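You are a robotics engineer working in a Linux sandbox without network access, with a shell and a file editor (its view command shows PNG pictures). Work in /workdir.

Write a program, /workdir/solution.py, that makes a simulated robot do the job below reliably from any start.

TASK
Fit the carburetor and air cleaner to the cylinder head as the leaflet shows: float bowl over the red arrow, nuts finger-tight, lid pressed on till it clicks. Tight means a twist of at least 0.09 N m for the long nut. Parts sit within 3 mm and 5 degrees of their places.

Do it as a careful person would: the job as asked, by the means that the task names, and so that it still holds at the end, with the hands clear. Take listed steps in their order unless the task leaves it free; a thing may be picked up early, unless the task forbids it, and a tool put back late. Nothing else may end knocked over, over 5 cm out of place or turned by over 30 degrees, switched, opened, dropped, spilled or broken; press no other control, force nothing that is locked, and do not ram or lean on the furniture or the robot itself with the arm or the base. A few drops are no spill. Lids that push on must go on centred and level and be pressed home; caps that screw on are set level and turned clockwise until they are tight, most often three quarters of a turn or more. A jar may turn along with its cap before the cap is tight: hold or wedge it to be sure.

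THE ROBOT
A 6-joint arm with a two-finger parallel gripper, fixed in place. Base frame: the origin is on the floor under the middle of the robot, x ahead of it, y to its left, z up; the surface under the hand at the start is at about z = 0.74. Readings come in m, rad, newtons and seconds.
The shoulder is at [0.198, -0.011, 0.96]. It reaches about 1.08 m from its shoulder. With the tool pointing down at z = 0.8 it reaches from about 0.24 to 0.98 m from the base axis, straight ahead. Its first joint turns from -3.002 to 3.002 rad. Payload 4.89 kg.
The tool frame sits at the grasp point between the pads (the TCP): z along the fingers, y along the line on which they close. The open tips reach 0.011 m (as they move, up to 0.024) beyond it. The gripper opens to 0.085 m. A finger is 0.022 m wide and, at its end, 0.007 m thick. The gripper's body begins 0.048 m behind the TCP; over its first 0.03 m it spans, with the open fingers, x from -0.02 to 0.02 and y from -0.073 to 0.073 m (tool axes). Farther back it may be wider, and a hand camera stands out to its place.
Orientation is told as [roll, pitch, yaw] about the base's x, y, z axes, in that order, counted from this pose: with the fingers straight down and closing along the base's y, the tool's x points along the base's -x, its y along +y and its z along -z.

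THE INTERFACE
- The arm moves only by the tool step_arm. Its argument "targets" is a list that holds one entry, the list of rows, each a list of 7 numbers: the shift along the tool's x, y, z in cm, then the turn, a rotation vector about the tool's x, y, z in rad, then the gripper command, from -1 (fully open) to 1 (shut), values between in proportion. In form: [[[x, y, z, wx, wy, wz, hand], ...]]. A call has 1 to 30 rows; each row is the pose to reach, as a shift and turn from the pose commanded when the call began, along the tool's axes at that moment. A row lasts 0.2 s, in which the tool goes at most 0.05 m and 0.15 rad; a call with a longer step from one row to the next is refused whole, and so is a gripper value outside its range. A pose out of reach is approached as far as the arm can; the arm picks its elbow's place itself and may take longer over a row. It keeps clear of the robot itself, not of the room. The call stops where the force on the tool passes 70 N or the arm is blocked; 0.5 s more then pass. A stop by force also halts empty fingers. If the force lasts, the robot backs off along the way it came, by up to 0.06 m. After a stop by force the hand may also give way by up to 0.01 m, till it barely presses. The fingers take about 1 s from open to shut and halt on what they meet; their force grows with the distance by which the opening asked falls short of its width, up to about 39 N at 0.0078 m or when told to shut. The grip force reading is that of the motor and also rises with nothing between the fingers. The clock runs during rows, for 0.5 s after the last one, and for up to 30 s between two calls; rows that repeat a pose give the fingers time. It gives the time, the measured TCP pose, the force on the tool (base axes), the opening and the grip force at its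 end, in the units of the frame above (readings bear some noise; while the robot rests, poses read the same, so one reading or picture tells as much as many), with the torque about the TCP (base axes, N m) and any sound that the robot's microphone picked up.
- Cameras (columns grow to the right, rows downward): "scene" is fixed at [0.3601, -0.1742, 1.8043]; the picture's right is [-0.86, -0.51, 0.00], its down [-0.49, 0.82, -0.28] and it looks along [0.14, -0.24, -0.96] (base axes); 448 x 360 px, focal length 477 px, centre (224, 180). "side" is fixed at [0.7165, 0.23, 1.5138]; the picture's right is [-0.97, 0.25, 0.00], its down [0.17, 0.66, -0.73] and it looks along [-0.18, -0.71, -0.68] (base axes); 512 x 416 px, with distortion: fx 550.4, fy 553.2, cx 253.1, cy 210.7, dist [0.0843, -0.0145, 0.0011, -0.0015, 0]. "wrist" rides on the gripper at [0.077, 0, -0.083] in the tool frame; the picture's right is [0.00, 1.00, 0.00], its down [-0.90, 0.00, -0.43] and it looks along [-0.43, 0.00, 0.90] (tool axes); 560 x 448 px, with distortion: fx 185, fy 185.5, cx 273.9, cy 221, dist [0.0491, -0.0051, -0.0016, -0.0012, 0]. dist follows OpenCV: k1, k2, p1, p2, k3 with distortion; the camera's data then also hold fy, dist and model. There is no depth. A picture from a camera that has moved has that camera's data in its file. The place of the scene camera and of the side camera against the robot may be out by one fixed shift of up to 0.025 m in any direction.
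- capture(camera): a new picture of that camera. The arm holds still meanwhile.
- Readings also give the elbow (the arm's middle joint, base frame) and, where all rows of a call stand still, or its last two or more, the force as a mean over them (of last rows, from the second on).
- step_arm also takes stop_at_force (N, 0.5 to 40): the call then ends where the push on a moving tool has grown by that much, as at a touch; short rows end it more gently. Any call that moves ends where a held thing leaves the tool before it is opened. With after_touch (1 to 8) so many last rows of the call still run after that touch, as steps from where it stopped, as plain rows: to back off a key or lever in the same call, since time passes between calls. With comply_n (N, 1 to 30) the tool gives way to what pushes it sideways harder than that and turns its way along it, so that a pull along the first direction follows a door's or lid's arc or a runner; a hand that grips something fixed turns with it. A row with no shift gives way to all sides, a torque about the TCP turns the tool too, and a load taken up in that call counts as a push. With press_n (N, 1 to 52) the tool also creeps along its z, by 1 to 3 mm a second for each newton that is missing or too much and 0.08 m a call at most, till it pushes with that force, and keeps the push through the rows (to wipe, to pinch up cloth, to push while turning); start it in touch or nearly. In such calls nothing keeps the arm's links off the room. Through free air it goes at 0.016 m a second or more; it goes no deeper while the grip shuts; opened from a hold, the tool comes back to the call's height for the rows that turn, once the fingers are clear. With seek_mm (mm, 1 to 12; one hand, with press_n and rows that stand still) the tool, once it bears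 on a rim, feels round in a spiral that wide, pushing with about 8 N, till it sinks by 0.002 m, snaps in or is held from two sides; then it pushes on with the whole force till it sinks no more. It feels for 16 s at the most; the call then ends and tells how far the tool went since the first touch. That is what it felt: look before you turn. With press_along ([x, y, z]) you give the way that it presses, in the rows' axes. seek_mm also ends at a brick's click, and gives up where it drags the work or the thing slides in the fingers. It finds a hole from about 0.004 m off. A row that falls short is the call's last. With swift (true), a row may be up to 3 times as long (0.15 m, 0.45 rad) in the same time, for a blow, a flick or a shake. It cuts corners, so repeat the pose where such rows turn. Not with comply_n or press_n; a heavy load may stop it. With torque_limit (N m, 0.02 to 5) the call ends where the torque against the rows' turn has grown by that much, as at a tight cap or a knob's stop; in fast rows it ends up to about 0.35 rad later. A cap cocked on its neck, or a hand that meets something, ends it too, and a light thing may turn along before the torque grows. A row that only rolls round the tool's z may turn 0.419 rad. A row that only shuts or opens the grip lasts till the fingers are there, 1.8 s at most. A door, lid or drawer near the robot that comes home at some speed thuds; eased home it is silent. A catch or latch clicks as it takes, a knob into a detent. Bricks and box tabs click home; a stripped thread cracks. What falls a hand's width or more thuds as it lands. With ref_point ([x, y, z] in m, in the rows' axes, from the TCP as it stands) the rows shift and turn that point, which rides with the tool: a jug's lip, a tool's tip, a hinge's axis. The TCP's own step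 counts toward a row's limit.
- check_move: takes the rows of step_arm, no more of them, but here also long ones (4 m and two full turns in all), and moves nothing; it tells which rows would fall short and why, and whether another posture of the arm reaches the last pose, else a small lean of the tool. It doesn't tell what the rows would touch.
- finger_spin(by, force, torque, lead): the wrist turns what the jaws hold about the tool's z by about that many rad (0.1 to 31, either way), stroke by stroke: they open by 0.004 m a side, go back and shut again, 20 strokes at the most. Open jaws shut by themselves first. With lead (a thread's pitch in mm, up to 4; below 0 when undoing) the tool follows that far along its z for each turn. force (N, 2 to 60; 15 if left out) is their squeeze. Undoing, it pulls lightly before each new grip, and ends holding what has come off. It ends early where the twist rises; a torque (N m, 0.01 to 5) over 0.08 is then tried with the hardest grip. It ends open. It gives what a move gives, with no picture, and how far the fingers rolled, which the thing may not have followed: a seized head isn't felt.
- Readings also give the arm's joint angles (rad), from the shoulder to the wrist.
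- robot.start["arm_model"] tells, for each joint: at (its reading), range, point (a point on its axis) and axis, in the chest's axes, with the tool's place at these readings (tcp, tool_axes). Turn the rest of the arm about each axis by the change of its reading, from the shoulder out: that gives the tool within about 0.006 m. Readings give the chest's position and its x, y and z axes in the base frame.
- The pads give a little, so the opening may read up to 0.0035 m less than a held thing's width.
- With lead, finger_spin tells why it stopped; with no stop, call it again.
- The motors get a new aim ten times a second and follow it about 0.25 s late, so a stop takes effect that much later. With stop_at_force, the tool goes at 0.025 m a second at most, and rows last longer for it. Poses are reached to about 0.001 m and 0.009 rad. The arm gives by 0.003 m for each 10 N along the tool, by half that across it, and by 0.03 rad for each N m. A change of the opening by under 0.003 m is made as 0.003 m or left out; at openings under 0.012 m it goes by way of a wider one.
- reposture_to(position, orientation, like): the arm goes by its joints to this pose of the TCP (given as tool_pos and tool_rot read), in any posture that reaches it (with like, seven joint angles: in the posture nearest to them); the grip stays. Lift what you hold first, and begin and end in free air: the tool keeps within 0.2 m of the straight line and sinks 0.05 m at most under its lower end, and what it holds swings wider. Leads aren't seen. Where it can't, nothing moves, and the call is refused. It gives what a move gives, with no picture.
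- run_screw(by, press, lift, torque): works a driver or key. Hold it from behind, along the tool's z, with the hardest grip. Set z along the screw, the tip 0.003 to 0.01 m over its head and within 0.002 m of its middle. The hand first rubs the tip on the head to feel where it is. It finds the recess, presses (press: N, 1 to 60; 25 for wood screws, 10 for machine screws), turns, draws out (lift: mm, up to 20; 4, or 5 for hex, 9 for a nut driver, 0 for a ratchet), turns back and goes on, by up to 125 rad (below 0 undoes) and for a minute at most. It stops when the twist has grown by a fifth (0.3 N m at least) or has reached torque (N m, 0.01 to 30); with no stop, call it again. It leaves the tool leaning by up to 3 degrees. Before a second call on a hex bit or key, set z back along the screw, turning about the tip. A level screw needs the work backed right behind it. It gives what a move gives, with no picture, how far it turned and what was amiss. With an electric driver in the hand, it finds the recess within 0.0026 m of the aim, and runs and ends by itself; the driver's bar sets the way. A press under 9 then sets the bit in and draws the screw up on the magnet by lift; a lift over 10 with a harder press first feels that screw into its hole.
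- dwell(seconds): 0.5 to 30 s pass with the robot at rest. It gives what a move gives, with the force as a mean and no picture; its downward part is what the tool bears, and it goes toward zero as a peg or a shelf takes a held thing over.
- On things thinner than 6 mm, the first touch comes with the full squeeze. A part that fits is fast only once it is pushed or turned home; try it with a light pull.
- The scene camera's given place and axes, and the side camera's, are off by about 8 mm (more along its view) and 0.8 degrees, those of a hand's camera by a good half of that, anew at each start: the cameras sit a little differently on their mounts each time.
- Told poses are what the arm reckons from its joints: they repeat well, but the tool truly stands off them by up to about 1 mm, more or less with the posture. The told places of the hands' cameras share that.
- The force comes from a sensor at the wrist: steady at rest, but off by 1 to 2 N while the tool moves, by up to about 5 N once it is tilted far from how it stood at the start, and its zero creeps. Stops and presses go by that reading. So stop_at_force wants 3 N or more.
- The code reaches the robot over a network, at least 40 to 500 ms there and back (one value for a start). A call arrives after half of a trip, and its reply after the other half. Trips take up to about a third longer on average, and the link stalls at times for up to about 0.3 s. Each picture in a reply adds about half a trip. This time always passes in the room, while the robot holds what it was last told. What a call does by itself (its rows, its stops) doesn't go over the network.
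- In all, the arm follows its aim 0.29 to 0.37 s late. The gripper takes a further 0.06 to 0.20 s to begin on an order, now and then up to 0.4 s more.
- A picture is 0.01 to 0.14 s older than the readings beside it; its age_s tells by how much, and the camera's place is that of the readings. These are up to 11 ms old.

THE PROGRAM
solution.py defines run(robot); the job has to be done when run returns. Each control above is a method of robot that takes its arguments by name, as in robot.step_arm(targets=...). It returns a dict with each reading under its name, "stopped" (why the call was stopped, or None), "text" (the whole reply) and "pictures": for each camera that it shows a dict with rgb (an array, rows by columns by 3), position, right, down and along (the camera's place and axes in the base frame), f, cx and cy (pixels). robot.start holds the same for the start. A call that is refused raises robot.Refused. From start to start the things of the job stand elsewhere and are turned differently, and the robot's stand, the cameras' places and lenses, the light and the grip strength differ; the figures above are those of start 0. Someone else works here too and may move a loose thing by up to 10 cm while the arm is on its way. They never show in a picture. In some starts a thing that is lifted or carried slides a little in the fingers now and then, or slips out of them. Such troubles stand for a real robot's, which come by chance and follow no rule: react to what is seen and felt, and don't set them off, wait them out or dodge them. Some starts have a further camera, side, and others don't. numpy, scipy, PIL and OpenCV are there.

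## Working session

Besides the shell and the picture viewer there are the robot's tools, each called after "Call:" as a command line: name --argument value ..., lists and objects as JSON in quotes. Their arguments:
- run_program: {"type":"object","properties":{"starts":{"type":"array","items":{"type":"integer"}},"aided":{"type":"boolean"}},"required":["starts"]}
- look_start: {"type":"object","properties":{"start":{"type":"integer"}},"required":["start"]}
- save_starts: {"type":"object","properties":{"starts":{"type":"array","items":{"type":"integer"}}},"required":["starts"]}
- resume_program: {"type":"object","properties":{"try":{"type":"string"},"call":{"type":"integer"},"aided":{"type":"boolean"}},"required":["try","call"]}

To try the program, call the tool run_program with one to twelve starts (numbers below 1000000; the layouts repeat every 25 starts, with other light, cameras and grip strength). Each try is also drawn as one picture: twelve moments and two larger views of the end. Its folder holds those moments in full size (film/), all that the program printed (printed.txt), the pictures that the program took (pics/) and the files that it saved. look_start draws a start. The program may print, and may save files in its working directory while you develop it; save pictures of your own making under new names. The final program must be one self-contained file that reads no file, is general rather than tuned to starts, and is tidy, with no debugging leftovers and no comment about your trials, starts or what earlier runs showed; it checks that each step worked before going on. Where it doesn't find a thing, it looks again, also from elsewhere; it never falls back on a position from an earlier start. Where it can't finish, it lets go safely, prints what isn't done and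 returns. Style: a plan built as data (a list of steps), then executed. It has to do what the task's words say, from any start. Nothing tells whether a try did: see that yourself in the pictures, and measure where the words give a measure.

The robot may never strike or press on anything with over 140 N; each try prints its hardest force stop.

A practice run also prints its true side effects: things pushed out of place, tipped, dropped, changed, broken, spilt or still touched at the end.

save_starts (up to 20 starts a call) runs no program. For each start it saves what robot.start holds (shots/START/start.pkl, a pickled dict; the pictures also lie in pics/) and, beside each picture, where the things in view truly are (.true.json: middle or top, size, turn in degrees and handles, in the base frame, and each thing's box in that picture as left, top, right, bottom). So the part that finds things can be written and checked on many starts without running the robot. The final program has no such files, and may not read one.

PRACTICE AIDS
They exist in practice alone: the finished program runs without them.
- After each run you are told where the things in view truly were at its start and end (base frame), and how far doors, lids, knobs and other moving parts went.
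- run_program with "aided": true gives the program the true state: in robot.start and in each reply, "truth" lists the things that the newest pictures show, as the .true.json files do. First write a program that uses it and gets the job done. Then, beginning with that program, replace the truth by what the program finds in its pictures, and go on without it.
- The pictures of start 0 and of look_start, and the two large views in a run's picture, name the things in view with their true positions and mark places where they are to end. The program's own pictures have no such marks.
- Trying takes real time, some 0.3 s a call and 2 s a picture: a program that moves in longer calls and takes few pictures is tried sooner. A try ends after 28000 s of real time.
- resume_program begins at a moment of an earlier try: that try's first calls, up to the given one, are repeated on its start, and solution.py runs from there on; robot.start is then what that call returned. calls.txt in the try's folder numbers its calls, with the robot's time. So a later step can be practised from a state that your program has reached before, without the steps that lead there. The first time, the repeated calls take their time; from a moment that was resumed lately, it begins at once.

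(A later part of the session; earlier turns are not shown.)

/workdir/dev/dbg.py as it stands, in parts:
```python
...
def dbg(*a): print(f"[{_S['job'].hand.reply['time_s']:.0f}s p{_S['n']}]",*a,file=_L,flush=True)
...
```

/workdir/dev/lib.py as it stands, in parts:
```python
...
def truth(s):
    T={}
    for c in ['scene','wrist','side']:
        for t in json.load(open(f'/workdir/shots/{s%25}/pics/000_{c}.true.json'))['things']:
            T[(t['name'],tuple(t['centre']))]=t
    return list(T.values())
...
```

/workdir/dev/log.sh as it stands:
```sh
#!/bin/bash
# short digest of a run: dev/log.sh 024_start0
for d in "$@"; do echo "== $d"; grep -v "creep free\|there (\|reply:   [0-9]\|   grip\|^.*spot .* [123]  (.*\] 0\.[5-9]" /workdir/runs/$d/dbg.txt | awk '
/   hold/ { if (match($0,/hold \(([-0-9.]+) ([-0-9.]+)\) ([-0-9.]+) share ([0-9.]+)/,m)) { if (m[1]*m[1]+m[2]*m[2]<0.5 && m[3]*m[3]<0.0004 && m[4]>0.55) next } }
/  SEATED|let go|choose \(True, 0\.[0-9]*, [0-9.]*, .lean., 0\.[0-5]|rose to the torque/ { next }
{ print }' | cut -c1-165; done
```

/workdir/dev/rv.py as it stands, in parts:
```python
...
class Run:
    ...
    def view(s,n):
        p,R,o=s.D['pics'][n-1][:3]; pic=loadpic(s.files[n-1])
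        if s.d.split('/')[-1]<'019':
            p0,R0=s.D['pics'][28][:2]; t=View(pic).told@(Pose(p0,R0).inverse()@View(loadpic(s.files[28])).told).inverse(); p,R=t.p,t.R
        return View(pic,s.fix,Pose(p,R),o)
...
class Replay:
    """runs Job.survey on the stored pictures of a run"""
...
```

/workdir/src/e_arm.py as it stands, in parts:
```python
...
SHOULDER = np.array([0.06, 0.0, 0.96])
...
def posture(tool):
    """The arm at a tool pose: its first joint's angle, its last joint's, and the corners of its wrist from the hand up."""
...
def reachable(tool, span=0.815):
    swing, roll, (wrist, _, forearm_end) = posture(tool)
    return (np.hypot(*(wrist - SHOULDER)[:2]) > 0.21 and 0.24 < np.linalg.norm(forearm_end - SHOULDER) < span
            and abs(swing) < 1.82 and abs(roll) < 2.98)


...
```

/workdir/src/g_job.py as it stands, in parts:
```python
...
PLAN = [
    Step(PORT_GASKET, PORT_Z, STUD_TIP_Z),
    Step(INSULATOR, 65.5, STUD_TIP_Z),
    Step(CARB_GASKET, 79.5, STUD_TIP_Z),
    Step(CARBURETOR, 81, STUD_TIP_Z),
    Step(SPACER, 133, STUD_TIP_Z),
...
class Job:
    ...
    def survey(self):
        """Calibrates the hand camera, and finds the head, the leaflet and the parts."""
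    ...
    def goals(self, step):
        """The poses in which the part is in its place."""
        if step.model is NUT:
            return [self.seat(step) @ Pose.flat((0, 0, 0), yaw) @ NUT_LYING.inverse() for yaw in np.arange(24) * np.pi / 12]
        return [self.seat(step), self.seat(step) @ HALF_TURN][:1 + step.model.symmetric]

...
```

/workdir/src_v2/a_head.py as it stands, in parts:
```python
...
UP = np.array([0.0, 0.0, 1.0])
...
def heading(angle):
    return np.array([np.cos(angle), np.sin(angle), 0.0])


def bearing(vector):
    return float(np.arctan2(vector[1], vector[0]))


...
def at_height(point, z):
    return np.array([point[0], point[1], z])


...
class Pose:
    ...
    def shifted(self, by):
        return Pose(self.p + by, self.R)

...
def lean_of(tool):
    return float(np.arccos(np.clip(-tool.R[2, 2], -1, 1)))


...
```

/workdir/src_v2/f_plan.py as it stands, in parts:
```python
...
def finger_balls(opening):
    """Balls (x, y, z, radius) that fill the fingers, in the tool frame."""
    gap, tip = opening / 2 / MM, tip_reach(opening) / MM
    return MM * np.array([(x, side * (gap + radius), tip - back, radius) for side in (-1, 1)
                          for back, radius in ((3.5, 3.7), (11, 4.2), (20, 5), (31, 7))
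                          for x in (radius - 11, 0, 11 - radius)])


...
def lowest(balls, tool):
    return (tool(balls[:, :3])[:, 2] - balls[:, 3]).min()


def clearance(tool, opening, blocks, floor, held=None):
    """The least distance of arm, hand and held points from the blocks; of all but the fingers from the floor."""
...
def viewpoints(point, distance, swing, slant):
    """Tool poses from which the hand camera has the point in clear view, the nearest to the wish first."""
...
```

```bash
cd /workdir && dev/log.sh 037_start7 037_start9 | cut -c1-175
```

```text
== 037_start7
[77s p12] SURVEY [ 2.727 -3.89   5.261 -4.227 -2.344  1.3  ] 0.7401 (682.0 -400.6 740.2) rv(0.001 0.000 -2.355) 0.74 11 missing []
[190s p27]     reply: stopped in row 2: touch as was asked; the co   (0.2 0.5 150.8) [-0.1, -0.4, -0.1] 0.0339
[190s p27]     creep TOUCH (0.2 0.5 150.8) 0.2 0.0 0.2 0.7 0.8
[202s p28]     reply: stopped in row 2: touch as was asked; the co   (-0.4 -0.0 150.7) [0.0, 1.0, -0.5] 0.0339
[202s p28]     creep TOUCH (-0.4 -0.0 150.7) -0.4 0.0 0.1 -0.4 0.3
[214s p29]     reply: stopped in row 2: touch as was asked; the co   (0.9 0.2 151.2) [0.0, 0.1, -0.3] 0.0339
[214s p29]     creep TOUCH (0.9 0.2 151.2) 0.2 0.5 0.6 1.0 0.9
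[216s p30]    hold (-0.4 0.6) 0.010 share 0.73 0.73 n=270 TRUE (0.7 13.2 8.5) tilt 0
[229s p30]     reply: stopped in row 5: touch as was asked; the co   (-1.2 -0.3 143.1) [-0.2, 0.3, -1.3] 0.0339
[243s p31]     reply: stopped in row 13: touch as was asked; the c   (-1.0 -0.5 108.5) [-0.6, 0.8, -1.4] 0.0339
[248s p31]     reply: stopped in row 8: touch as was asked; the co   (-1.0 -0.2 98.2) [-0.5, 3.2, -2.3] 0.0339
[252s p31]     reply: stopped in row 3: touch as was asked; the co   (-1.0 -0.4 100.3) [1.2, 2.3, -2.1] 0.0339
[256s p31]     reply: stopped in row 4: touch as was asked; the co   (-1.3 0.2 101.3) [-0.2, 0.5, -1.2] 0.0339
[260s p31]     reply: stopped in row 4: touch as was asked; the co   (-1.1 -0.1 98.5) [-2.3, 4.1, -1.1] 0.0339
[411s p48]    hold (-0.0 0.5) -0.031 share 0.65 0.65 n=508 TRUE (2.0 -12.3 26.7) tilt 2
[429s p48]     creep TOUCH (0.2 0.2 133.5) -0.1 -0.2 3.6
[430s p49]    hold (-0.2 0.5) -0.042 share 0.71 0.71 n=508 TRUE (1.8 -13.7 26.3) tilt 0
[437s p49]     reply: stopped in row 2: touch as was asked; the co   (0.2 -0.5 133.8) [0.1, 0.2, -2.2] 0.0588
[437s p49]     creep TOUCH (0.2 -0.5 133.8) -0.1 0.6 0.5
[439s p50]    hold (-0.2 0.6) -0.052 share 0.68 0.68 n=508 TRUE (2.3 -13.1 26.5) tilt 0
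[446s p50]     reply: stopped in row 2: touch as was asked; the co   (0.3 -0.3 133.7) [0.3, 0.2, -2.4] 0.0588
[446s p50]     creep TOUCH (0.3 -0.3 133.7) 0.4 0.0 0.1
[447s p51]    hold (-0.1 0.5) -0.057 share 0.70 0.70 n=508 TRUE (2.2 -13.3 26.3) tilt 0
[573s p66]     reply: stopped in row 9: the held thing left the to   (95.1 -137.6 148.9) [0.1, -0.5, -0.3] 0.0567
[573s p66] !! TROUBLE move it slipped in the fingers
[573s p66]   recover air cleaner base held (517.5 -370.7 909.1)
[598s p69] spot air cleaner base 3 FALLEN (518.0 -376.9 777.8) [-0 20 4] 0.29 w10.6 /8.4 18s TRUE (518.0 -376.0 774.0) yaw 180 tilt 151
[635s p72] spot air cleaner base 3 FALLEN (518.4 -377.4 747.4) [16 -1 -172] 0.20 w7.4 /6.8 4s TRUE (518.0 -376.0 774.0) yaw 180 tilt 151
[657s p78] spot air cleaner base 6 FALLEN (519.9 -375.2 759.2) [-4 17 -3] 0.24 w12.4 /9.9 63s TRUE (518.0 -376.0 774.0) yaw 180 tilt 151
[713s p81] spot air cleaner base 3 FALLEN (514.2 -372.8 759.1) [-1 18 7] 0.17 w6.3 /6.1 4s TRUE (518.0 -376.0 774.0) yaw 180 tilt 151
[740s p88] spot air cleaner base 7 FALLEN (517.1 -371.8 757.9) [2 19 6] 0.26 w14.7 /11.9 60s TRUE (518.0 -376.0 774.0) yaw 180 tilt 151
[796s p91] spot air cleaner base 3 FALLEN (515.5 -376.4 749.4) [-1 11 5] 0.17 w6.3 /5.7 4s TRUE (518.0 -376.0 774.0) yaw 180 tilt 151
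[822s p98] spot air cleaner base 7 FALLEN (518.1 -381.5 760.2) [-3 19 1] 0.27 w14.8 /14.2 61s TRUE (518.0 -376.0 774.0) yaw 180 tilt 151
[881s p101] spot air cleaner base 3 FALLEN (516.2 -371.9 758.6) [0 19 3] 0.18 w6.4 /5.8 5s TRUE (518.0 -376.0 774.0) yaw 180 tilt 151
[881s p101] !! TROUBLE find it was not found
[881s p101]   recover air cleaner base  (539.0 -398.8 809.2)
[902s p104] spot air cleaner base 3 FALLEN (517.0 -390.1 747.5) [7 3 10] 0.27 w10.0 /8.3 17s TRUE (518.0 -376.0 774.0) yaw 180 tilt 151
[946s p107] spot air cleaner base 3 FALLEN (516.4 -385.6 759.4) [0 18 6] 0.20 w7.4 /6.3 8s TRUE (520.0 -374.0 773.0) yaw -179 tilt 152
[971s p113] spot air cleaner base 6 FALLEN (520.2 -372.3 759.2) [-6 21 3] 0.23 w11.9 /10.6 63s TRUE (520.0 -374.0 773.0) yaw -179 tilt 152
[1027s p116] spot air cleaner base 3 FALLEN (488.6 -399.5 759.9) [-0 18 -90] 0.17 w6.1 /6.0 5s TRUE (520.0 -374.0 773.0) yaw -179 tilt 152
[1054s p123] spot air cleaner base 7 FALLEN (534.0 -391.8 747.5) [13 -1 -146] 0.29 w16.0 /15.5 62s TRUE (520.0 -374.0 773.0) yaw -179 tilt 152
[1110s p126] spot air cleaner base 3 FALLEN (525.7 -401.9 740.7) [-3 0 26] 0.17 w6.1 /6.1 5s TRUE (520.0 -374.0 773.0) yaw -179 tilt 152
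[1136s p133] spot air cleaner base 7 FALLEN (520.1 -380.2 756.7) [-6 17 4] 0.28 w15.4 /14.2 58s TRUE (520.0 -374.0 773.0) yaw -179 tilt 152
[1196s p136] spot air cleaner base 3 FALLEN (519.3 -395.0 754.8) [32 0 -145] 0.16 w6.0 /5.9 5s TRUE (520.0 -374.0 773.0) yaw -179 tilt 152
[1196s p136] !! TROUBLE find it was not found
[1196s p136]   recover air cleaner base  (540.9 -396.6 809.1)
[1203s p136] !! TROUBLE carry_out the air cleaner base could not be fitted
== 037_start9
[74s p12] SURVEY [-1.684 -0.154  1.859  1.072 -1.177  2.142] 0.7404 (648.2 -292.7 739.5) rv(0.002 -0.001 -2.357) 0.81 11 missing []
[557s p70]     creep TOUCH (-21.6 0.3 147.8) 0.2 0.1 0.0 -0.1 -0.1 2.5
[764s p75] !! TROUBLE travel there is no clear way for the arm
[786s p78] spot long nut 3 FALLEN (581.3 -723.0 739.9) [-2 -2 -21] 0.66 w14.8 /12.8 5s TRUE (580.0 -723.0 747.0) yaw 159 tilt 93
[798s p79] !! TROUBLE travel there is no clear way for the arm
[828s p86] !! TROUBLE travel there is no clear way for the arm
[840s p86] !! TROUBLE move the arm fell short of a pose
[840s p86]    short: at (206.6 -789.7 788.4) rv(2.943 0.486 -0.593) goal (205.9 -786.1 776.7) rv(2.972 0.509 -0.602) gap (0.012277401149288866, 0.03544407713981366) 
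[840s p86]     every row is in reach
[869s p89] spot long nut 3 FALLEN (1101.5 27.2 735.9) [40 4 127] 0.35 w7.9 /7.3 3s TRUE (662.0 -278.0 890.0) yaw 89 tilt 0
[897s p92] spot long nut 3 FALLEN (507.0 -141.8 744.7) [-2 2 42] 0.32 w7.1 /7.0 3s TRUE (662.0 -278.0 890.0) yaw 89 tilt 0
[932s p100] !! TROUBLE travel there is no clear way for the arm
[959s p103] spot long nut 3 FALLEN (801.8 -485.0 740.0) [-16 0 -141] 0.45 w10.0 /9.2 3s TRUE (662.0 -278.0 890.0) yaw 89 tilt 0
[959s p103] !! TROUBLE grasp_for it cannot be reached
[959s p103]   recover long nut  (767.0 -418.2 811.7)
[970s p106] spot long nut 3 FALLEN (839.2 -520.7 751.4) [-149 86 -177] 0.52 w11.6 /11.4 5s TRUE (580.0 -723.0 747.0) yaw 159 tilt 93
[979s p109] spot long nut 3 FALLEN (841.8 -553.5 732.5) [-21 0 31] 0.55 w12.6 /12.5 4s TRUE (580.0 -723.0 747.0) yaw 159 tilt 93
[979s p109] !! TROUBLE grasp_for it cannot be reached
[979s p109]   recover long nut  (843.5 -522.6 942.5)
[987s p109] !! TROUBLE carry_out the long nut could not be fitted
```

View /workdir/runs/037_start7/film.png

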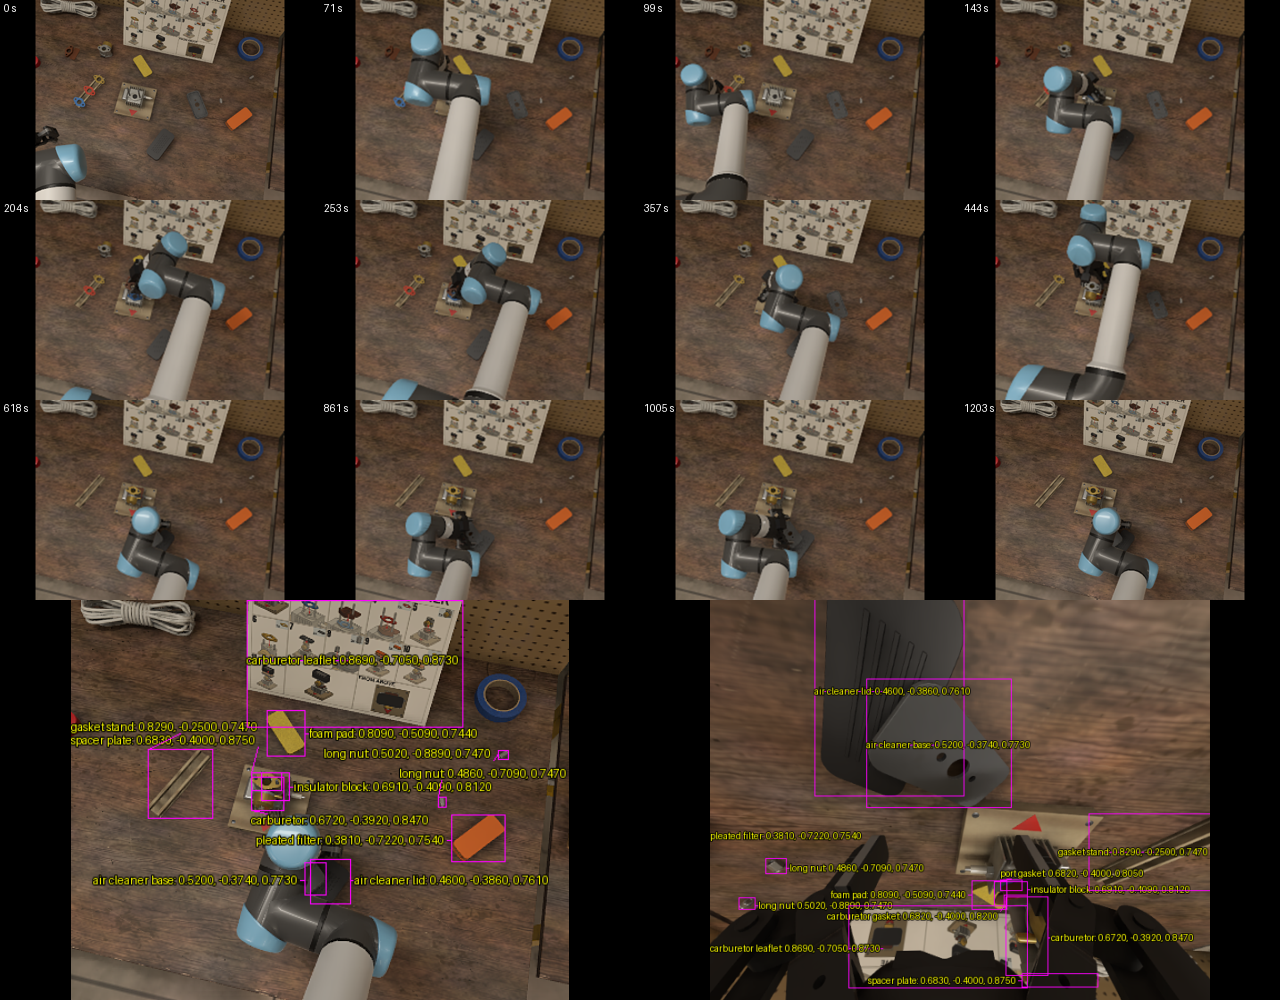

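```bash
cd /workdir && for d in runs/02[4-9]_* runs/03[0-7]_*; do [ -f $d/dbg.txt ] && echo "$(basename $d): $(grep -c 'let go' $d/dbg.txt) letgo; $(grep -h 'left the t' $d/dbg.txt | sed -E 's/ +reply: stopped in row [0-9]+: the held thing left the t[a-z]* *//; s/\[[-0-9., ]*\] 0/ 0/' | tr '\n' ';' | cut -c1-150) || $(grep slipped $d/printed.txt | cut -d: -f1 | tr '\n' ';')"; done
```

```text
024_start0: 4 letgo;  || 
024_start1: 7 letgo;  || 
024_start2: 13 letgo; [1322s p124](614.7 150.7 970.3)  0.0304; || 
024_start3: 12 letgo;  || 
027_start1: 12 letgo;  || 
028_start0: 11 letgo; [1317s p111](577.8 -363.8 967.7)  0.0297; || 
028_start1: 12 letgo;  || 
028_start4: 11 letgo;  || 
028_start5: 3 letgo;  || 
029_start5: 12 letgo; [1527s p124](715.3 349.1 967.7)  0.0296; || 
029_start6: 16 letgo; [154s p24](-64.8 -184.4 44.3)  0.0547;[307s p45](121.0 129.0 63.3)  0.0547;[550s p75](371.1 19.1 52.4)  0.0052;[1293s p122](205.3 -55.2 45.8)  0.0328; || insulator block;carburetor;long nut;foam pad;air cleaner lid;
029_start7: 13 letgo; [298s p40](-192.3 191.1 44.9)  0.0549;[2277s p278](144.6 -164.3 43.9)  0.056; || carburetor;air cleaner lid;
029_start8: 8 letgo; [425s p49](-111.0 84.0 57.3)  0.0532;[451s p52](692.7 459.0 779.0)  0.0332;[454s p53](-106.3 76.0 58.4)  0.0272;[560s p66]thud  (52.7 -85.6 162.8)  0. || spacer plate;spacer plate;air cleaner base;
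030_start0: 2 letgo;  || 
030_start2: 5 letgo;  || 
030_start4: 7 letgo;  || 
031_start8: 0 letgo;  || 
032_start8: 16 letgo; [177s p26](-342.8 48.9 95.5)  0.0552;[502s p61]thud  (-45.0 32.9 162.1)  0.056;[1792s p170](614.4 349.3 965.5)  0.03; || insulator block;spacer plate;
033_start10: 11 letgo; [1333s p114](718.4 -294.6 968.5)  0.03; || 
033_start6: 13 letgo; [1582s p126](714.5 348.8 971.4)  0.03; || 
033_start7: 2 letgo; [288s p34](-2.2 0.2 133.5)  0.0577; || port gasket;
033_start9: 7 letgo;  || 
034_start7: 0 letgo;  || 
035_start0: 0 letgo;  || 
036_start0: 0 letgo;  || 
037_start7: 6 letgo; [573s p66](95.1 -137.6 148.9)  0.0567; || air cleaner base;
037_start9: 7 letgo;  || 
```

```bash
cd /workdir && grep -n "" runs/037_start9/dbg.txt | tail -32 | head -22 | cut -c1-250; grep "creep free" runs/037_start[79]/dbg.txt | awk '{m=0; for(i=9;i<=NF;i++) if($i+0>m) m=$i+0; printf "%.1f ",m}'
```

```text
89:[535s p67]    grip 0.0058 -> 0.014 23.9 [-0.8, -1.1, 1.7]
90:[538s p69]    hold (-0.0 -0.1) -0.002 share 0.80 0.80 n=90 TRUE (0.7 0.3 6.9) tilt 93
91:[547s p70]    hold (-0.0 -0.1) 0.001 share 0.87 0.87 n=90 TRUE (0.3 0.9 6.8) tilt 0
92:[557s p70]     creep TOUCH (-21.6 0.3 147.8) 0.2 0.1 0.0 -0.1 -0.1 2.5
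93:[559s p70]     creep free (-21.5 0.2 147.8) 0.3
94:[561s p70]    grip 0.0248 -> 0.0247 0.0 [-2.0, 2.5, 0.5]
95:[561s p70]   let go (-21.5 0.2 147.8) rv(-0.001 0.000 -0.260) base None
96:[572s p72]   SEATED long nut (-21.3 0.2 147.1) rv(0.020 -0.009 -0.255) 0.74 TRUE (662.0 -278.0 896.0) yaw 120 tilt 0
97:[582s p72]     creep free (0.0 -0.2 -0.1) -0.1 -0.1 -0.2 -0.1
98:[646s p72]     reply:   18.5 (663.3 -277.2 917.0) [-1.2, -0.2, 0.0] 0.0192
99:[706s p72]     reply:   15.708 (663.2 -277.4 915.3) [-0.8, -0.5, 0.5] 0.0192
100:[740s p72]     reply: the twist at the wrist rose to the torque as  3.979 (662.1 -277.2 915.6) [-1.1, -0.2, 0.1] 0.0192
101:[742s p72]    grip 0.024 -> 0.0244 0.0 [-1.1, -0.2, 0.4]
102:[753s p74]   SEATED long nut (-21.3 0.2 141.4) rv(0.018 -0.014 0.130) 0.67 TRUE (662.0 -278.0 890.0) yaw 89 tilt 0
103:[764s p75] !! TROUBLE travel there is no clear way for the arm
104:[786s p78] spot long nut 3 FALLEN (581.3 -723.0 739.9) [-2 -2 -21] 0.66 w14.8 /12.8 5s TRUE (580.0 -723.0 747.0) yaw 159 tilt 93
105:[798s p79] !! TROUBLE travel there is no clear way for the arm
106:[828s p86] !! TROUBLE travel there is no clear way for the arm
107:[840s p86] !! TROUBLE move the arm fell short of a pose
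108:[840s p86]    short: at (206.6 -789.7 788.4) rv(2.943 0.486 -0.593) goal (205.9 -786.1 776.7) rv(2.972 0.509 -0.602) gap (0.012277401149288866, 0.03544407713981366) q [-1.44, 0.951, 0.0, 1.183, 2.253, 1.96, 1.351] post (-1.4395177311614002, 1.345
109:[840s p86]     every row is in reach
110:[869s p89] spot long nut 3 FALLEN (1101.5 27.2 735.9) [40 4 127] 0.35 w7.9 /7.3 3s TRUE (662.0 -278.0 890.0) yaw 89 tilt 0
0.0 0.0 0.3 0.0 0.0 0.3 0.7 0.3 0.1 0.4 0.6 0.2 0.1 0.2 0.5 0.1 0.0 0.3 0.0 0.0 0.1 0.7 0.1 0.0 0.3 0.6 0.4 0.0 0.0 0.5 0.6 0.0 0.0 0.0 0.6 0.0 0.5 0.1 0.5 0.0 0.4 1.0 0.0 0.0 0.0 
```

View /workdir/runs/037_start9/film.png

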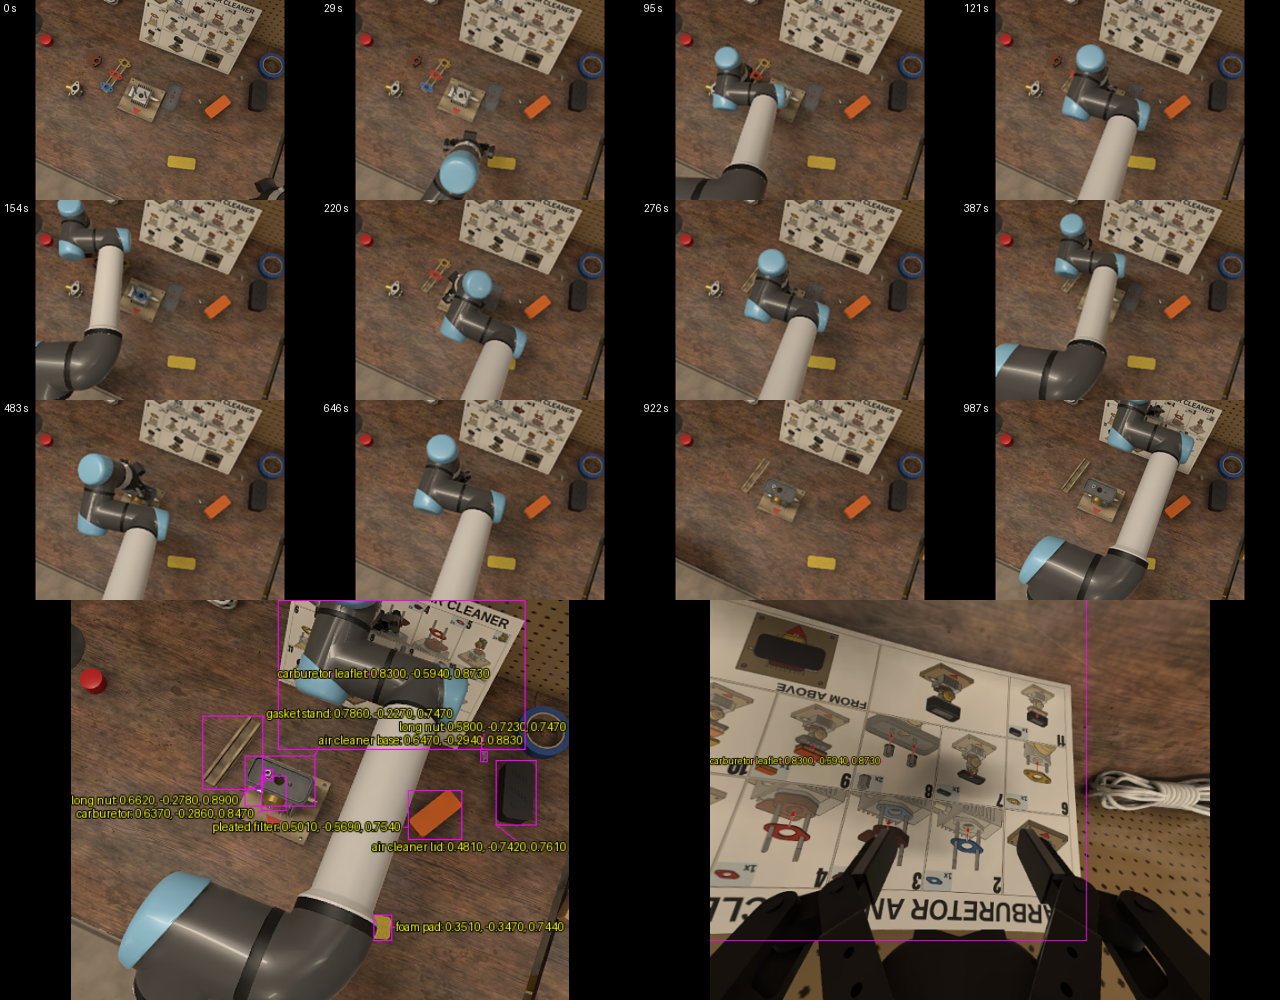

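```bash
cd /workdir && export OMP_NUM_THREADS=1 OPENBLAS_NUM_THREADS=1 && cat > dev/t18.py <<'E'
exec(open('/workdir/dev/rv.py').read())
r=Run('/workdir/runs/037_start9'); j=Replay(r,9); j.survey()
for s in PLAN[:7]: j.places[s]=j.goals(s)[0]
st=r.view(75).tool; pt=at_height(j.places[PLAN[7]].p,j.z); print(pt,'start',st.p,lean_of(st),posture(st)[:2])
blocks=j.blocks()
for tool in viewpoints(pt,.09,1.5,.4):
    if reachable(tool,.805) and clearance(tool,.085,blocks,j.z)>.012 and lowest(finger_balls(.085),tool)>j.z+.016: break
print('goal',tool.p,lean_of(tool),posture(tool)[:2],clearance(tool,.085,blocks,j.z),clearance(st,.085,blocks,j.z))
for dz in (0,.02,.05,.1,.15,.2,.3):
  for P_ in (st,tool):
    print(dz,[ (round(clearance(q,.085,blocks,j.z),3),int(reachable(q))) for q in (P_.shifted(UP*dz-heading(bearing(P_.p-SHOULDER))*pl) for pl in (0,.04,.1,.2))],end=' | ')
  print()
for k in range(25):
    T=truth(k); print(k,sorted({t['name'] for t in T}-{s.model.name for s in PLAN})) if k<2 else 0
E
python3 dev/t18.py; tail -n 8 runs/029_start[678]/printed.txt | cut -c1-120
```

```text
[ 0.5823 -0.7225  0.7404] start [ 0.5451 -0.7533  0.8225] 0.39777342146645445 (np.float64(-1.045367330988438), np.float64(1.3832473583335443))
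goal [ 0.6328 -0.6912  0.7895] 0.6000000000000003 (np.float64(-1.1828379131981346), np.float64(-1.772444905135309)) 0.015444068360344176 0.027132234547890828
0 [(np.float64(0.027), 1), (np.float64(0.026), 1), (np.float64(0.033), 1), (np.float64(0.047), 1)] | 0 [(np.float64(0.015), 1), (np.float64(-0.004), 1), (np.float64(0.014), 1), (np.float64(0.007), 1)] | 
0.02 [(np.float64(0.037), 1), (np.float64(0.046), 1), (np.float64(0.051), 1), (np.float64(0.065), 1)] | 0.02 [(np.float64(0.008), 1), (np.float64(-0.001), 1), (np.float64(0.031), 1), (np.float64(0.027), 1)] | 
0.05 [(np.float64(0.051), 1), (np.float64(0.076), 1), (np.float64(0.079), 1), (np.float64(0.094), 1)] | 0.05 [(np.float64(-0.0), 1), (np.float64(0.013), 1), (np.float64(0.059), 1), (np.float64(0.057), 1)] | 
0.1 [(np.float64(0.073), 1), (np.float64(0.099), 1), (np.float64(0.128), 1), (np.float64(0.143), 1)] | 0.1 [(np.float64(0.001), 1), (np.float64(0.035), 1), (np.float64(0.087), 1), (np.float64(0.107), 1)] | 
0.15 [(np.float64(0.093), 1), (np.float64(0.115), 1), (np.float64(0.157), 1), (np.float64(0.189), 1)] | 0.15 [(np.float64(0.023), 1), (np.float64(0.058), 1), (np.float64(0.11), 1), (np.float64(0.157), 1)] | 
0.2 [(np.float64(0.113), 0), (np.float64(0.132), 1), (np.float64(0.173), 1), (np.float64(0.236), 1)] | 0.2 [(np.float64(0.045), 0), (np.float64(0.08), 1), (np.float64(0.133), 1), (np.float64(0.207), 1)] | 
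0.3 [(np.float64(0.168), 0), (np.float64(0.184), 0), (np.float64(0.219), 1), (np.float64(0.294), 1)] | 0.3 [(np.float64(0.093), 0), (np.float64(0.121), 0), (np.float64(0.172), 1), (np.float64(0.266), 1)] | 
0 []
1 []
==> runs/029_start6/printed.txt <==
foam pad: the fingers missed it
foam pad: it slipped in the fingers
foam pad: fitted
air cleaner lid: it slipped in the fingers
air cleaner lid: it cannot be reached
air cleaner lid: it cannot be reached
air cleaner lid: it is no longer where it was seen
Stopped: the air cleaner lid could not be fitted.  Not done: air cleaner lid.

==> runs/029_start7/printed.txt <==
long nut: it was not found
long nut: it was not found
long nut: it was not found
long nut: fitted
pleated filter: fitted
foam pad: fitted
air cleaner lid: it slipped in the fingers
air cleaner lid: fitted

==> runs/029_start8/printed.txt <==
spacer plate: it slipped in the fingers
spacer plate: it slipped in the fingers
spacer plate: fitted
air cleaner base: it slipped in the fingers
air cleaner base: it is no longer where it was seen
air cleaner base: it cannot be reached
air cleaner base: it cannot be reached
Stopped: the air cleaner base could not be fitted.  Not done: air cleaner base, long nut, long nut, pleated filter, foam
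```

```bash
cd /workdir && cat dev/t12.py; cat dev/e12.py; python3 - <<'E'
import pickle
D=pickle.load(open('/workdir/runs/037_start7/dbg.pkl','rb'))
print([t for t in D['pics'][70][3] if 'base' in t['name']])
E
```

```text
exec(open('/workdir/dev/rv.py').read())
CASES=(('030_start2',(29,31,32),CARBURETOR,(709,214,779)),('030_start4',(19,21,22),INSULATOR,(730,404,747)),('030_start2',(19,21,22),INSULATOR,(729,518,747)),('030_start4',(44,46,47),FILTER,(871,-347,754)),('030_start4',(54,56,57),LID,(792,-165,761)),('030_start2',(53,55,56),NUT,(627,-275,749)),('030_start2',(39,41,42),BASE,(472,-2,746)),('030_start4',(66,68,69),NUT,(720,-65,749)),('029_start8',(68,69,70),BASE,(507,303,756)),('029_start6',(137,138,139),LID,(941,98,770)),('029_start7',(77,78,79),NUT,(502,-889,747)),('029_start5',(66,67,68),NUT,(565,61,747)))
def one(case):
    d,ns,m,c=case; m=globals()[m]
    r=Run('/workdir/runs/'+d); vs=[r.view(k) for k in ns]; t=time.time(); log=[]
    global sighting
    s0=globals().setdefault('_s0',sighting)
    def sighting(*a): s=s0(*a); log.append(s); return s
    s=spot(m,[l.shifted(UP*r.z) for l in [ORIGIN]+m.lies()],vs,Sheet(np.array(c)*MM,.15,.15,.001 if m is NUT else .002),r.bench,LOOSE)
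    log.sort(key=lambda e:-e.weight); other=next(e for e in log if not any(e.pose.near(s.pose@q,.2,.3) for q in ([ORIGIN,HALF_TURN] if m.symmetric else [ORIGIN])))
    txt=f"{m.name} {time.time()-t:.0f}s col {colour_match(m,s.pose,vs,r.bench):.2f} "+' '.join(f"| {e.weight:.1f} {e.like:.2f} {np.degrees(Rotation.from_matrix(e.pose.R).as_euler('xyz')).round()} low {(e.pose(m.corners)[:,2].min()-r.z)*1000:.1f}" for e in (s,other))
    h=24 if m is NUT else 60 if m in (CARBURETOR,INSULATOR) else 100
    return txt,crop(vs[1],s.pose(m.centre),h,150/h,[(m,s.pose,(0,255,0))])
if __name__=='__main__':
    from multiprocessing import Pool
    cv2.setNumThreads(0)
    nm={id(v):k for k,v in globals().items() if isinstance(v,Model)}
    with Pool(2) as p: R=p.map(one,[(d,ns,nm[id(m)],c) for d,ns,m,c in CASES[eval(sys.argv[1])]],1)
    for t,_ in R: print(t)
    grid([i for _,i in R],4)

# ---- experiment: put the parts down in other attitudes and photograph them
def _exp(j):
    j.survey(); h=j.hand; rng=np.random.default_rng(int(abs(j.head.p[0]*1e4)))
    scheme=int(round(abs(j.head.p[1])*1000)+round(j.head.p[0]*1000))
    mode=MODES[min(MODES,key=lambda k:np.linalg.norm(j.head.p[:2]-k))]
    for step in [PLAN[i] for i in (1,3,5,8,10,6,0)]:
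        try:
            if mode=='over' and step.model is not NUT and not step.model.rest:
                def ch(s,p,must_fit=False,far=False):
                    gs=[g for g in grasps(s.model,j.z+.0006-p.p[2],False) if j.room(p@g.tool,g.opening,j.blocks(s))>.003 and abs(lean_of(p@g.tool)-.9)<.14]
                    return gs[0] if gs else Job.choose(j,s,p)
                j.choose=ch
            j.take(step); j.__dict__.pop('choose',None)
            held=j.hold.pose; at=j.free_place(step,held).p if step.model.rest or step.model is NUT else j.places[step].p
            best=None
            for yaw,lean,sl in product(np.arange(12)*np.pi/6,{'side':[0],'end':[1.2,-1.2],'over':[1.15,-1.15]}[mode] if not step.model.rest else [0],[1.15,-1.15] if mode=='side' and not step.model.rest else [0]):
                R=turn(heading(yaw)*sl)@tool_axes(yaw,lean); part=Pose(np.zeros(3),R)@held; pts=part(step.model.points)
                for up in (0.002,0.015,0.03,0.05):
                    tool=Pose(at-at_height(pts.mean(0),pts[:,2].min()-up),R)
                    if j.room(tool,FULL_OPENING,j.blocks(step),0.1)>0.004:
                        c=-round(part.tilt,1)*10+up*20+strain(tool)
                        if best is None or c<best[0]: best=(c,tool)
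                        break
            tool=best[1]; j.travel(tool.shifted(UP*.05)); h.move(tool,0.01); dbg('DROP',step.model.name,mode,'tilt',np.degrees((h.pose@held).tilt))
            j.let_go(); h.grip(FULL_OPENING); h.move(h.aim.shifted(-h.aim.R[:,2]*0.05+UP*0.02),0.01); h.rise(0.05)
            j.places[step]=Pose.flat(at,0); j.fixed.append(Block(Pose.flat(at,0),np.array([.04,.04,.07])))
            for sw in (-1.3,0,1.3):
                j.view(at+UP*.02,0.17,sw); dbg('PIC',step.model.name,_tr(step.model.name,at))
            for sw in (-1.3,1.3):
                j.view(at+UP*.02,0.13,sw,0.6)
        except Exception as e:
            dbg('EXC',repr(e))
            if j.hold: j.let_go()
            h.rise(.05)
Job.run=_exp
MODES={(0.5757247042796099, -0.3647307931824946):'side',(0.615753169066707, 0.14876632085870203):'end',(0.6663871210922513, 0.1506694920789996):'over'}
[{'name': 'air cleaner base', 'centre': [0.518, -0.376, 0.774], 'size': [0.124, 0.06, 0.012], 'yaw': 180.0, 'tilt': 151, 'foot_top_z': [0.735, 0.813]}]
```

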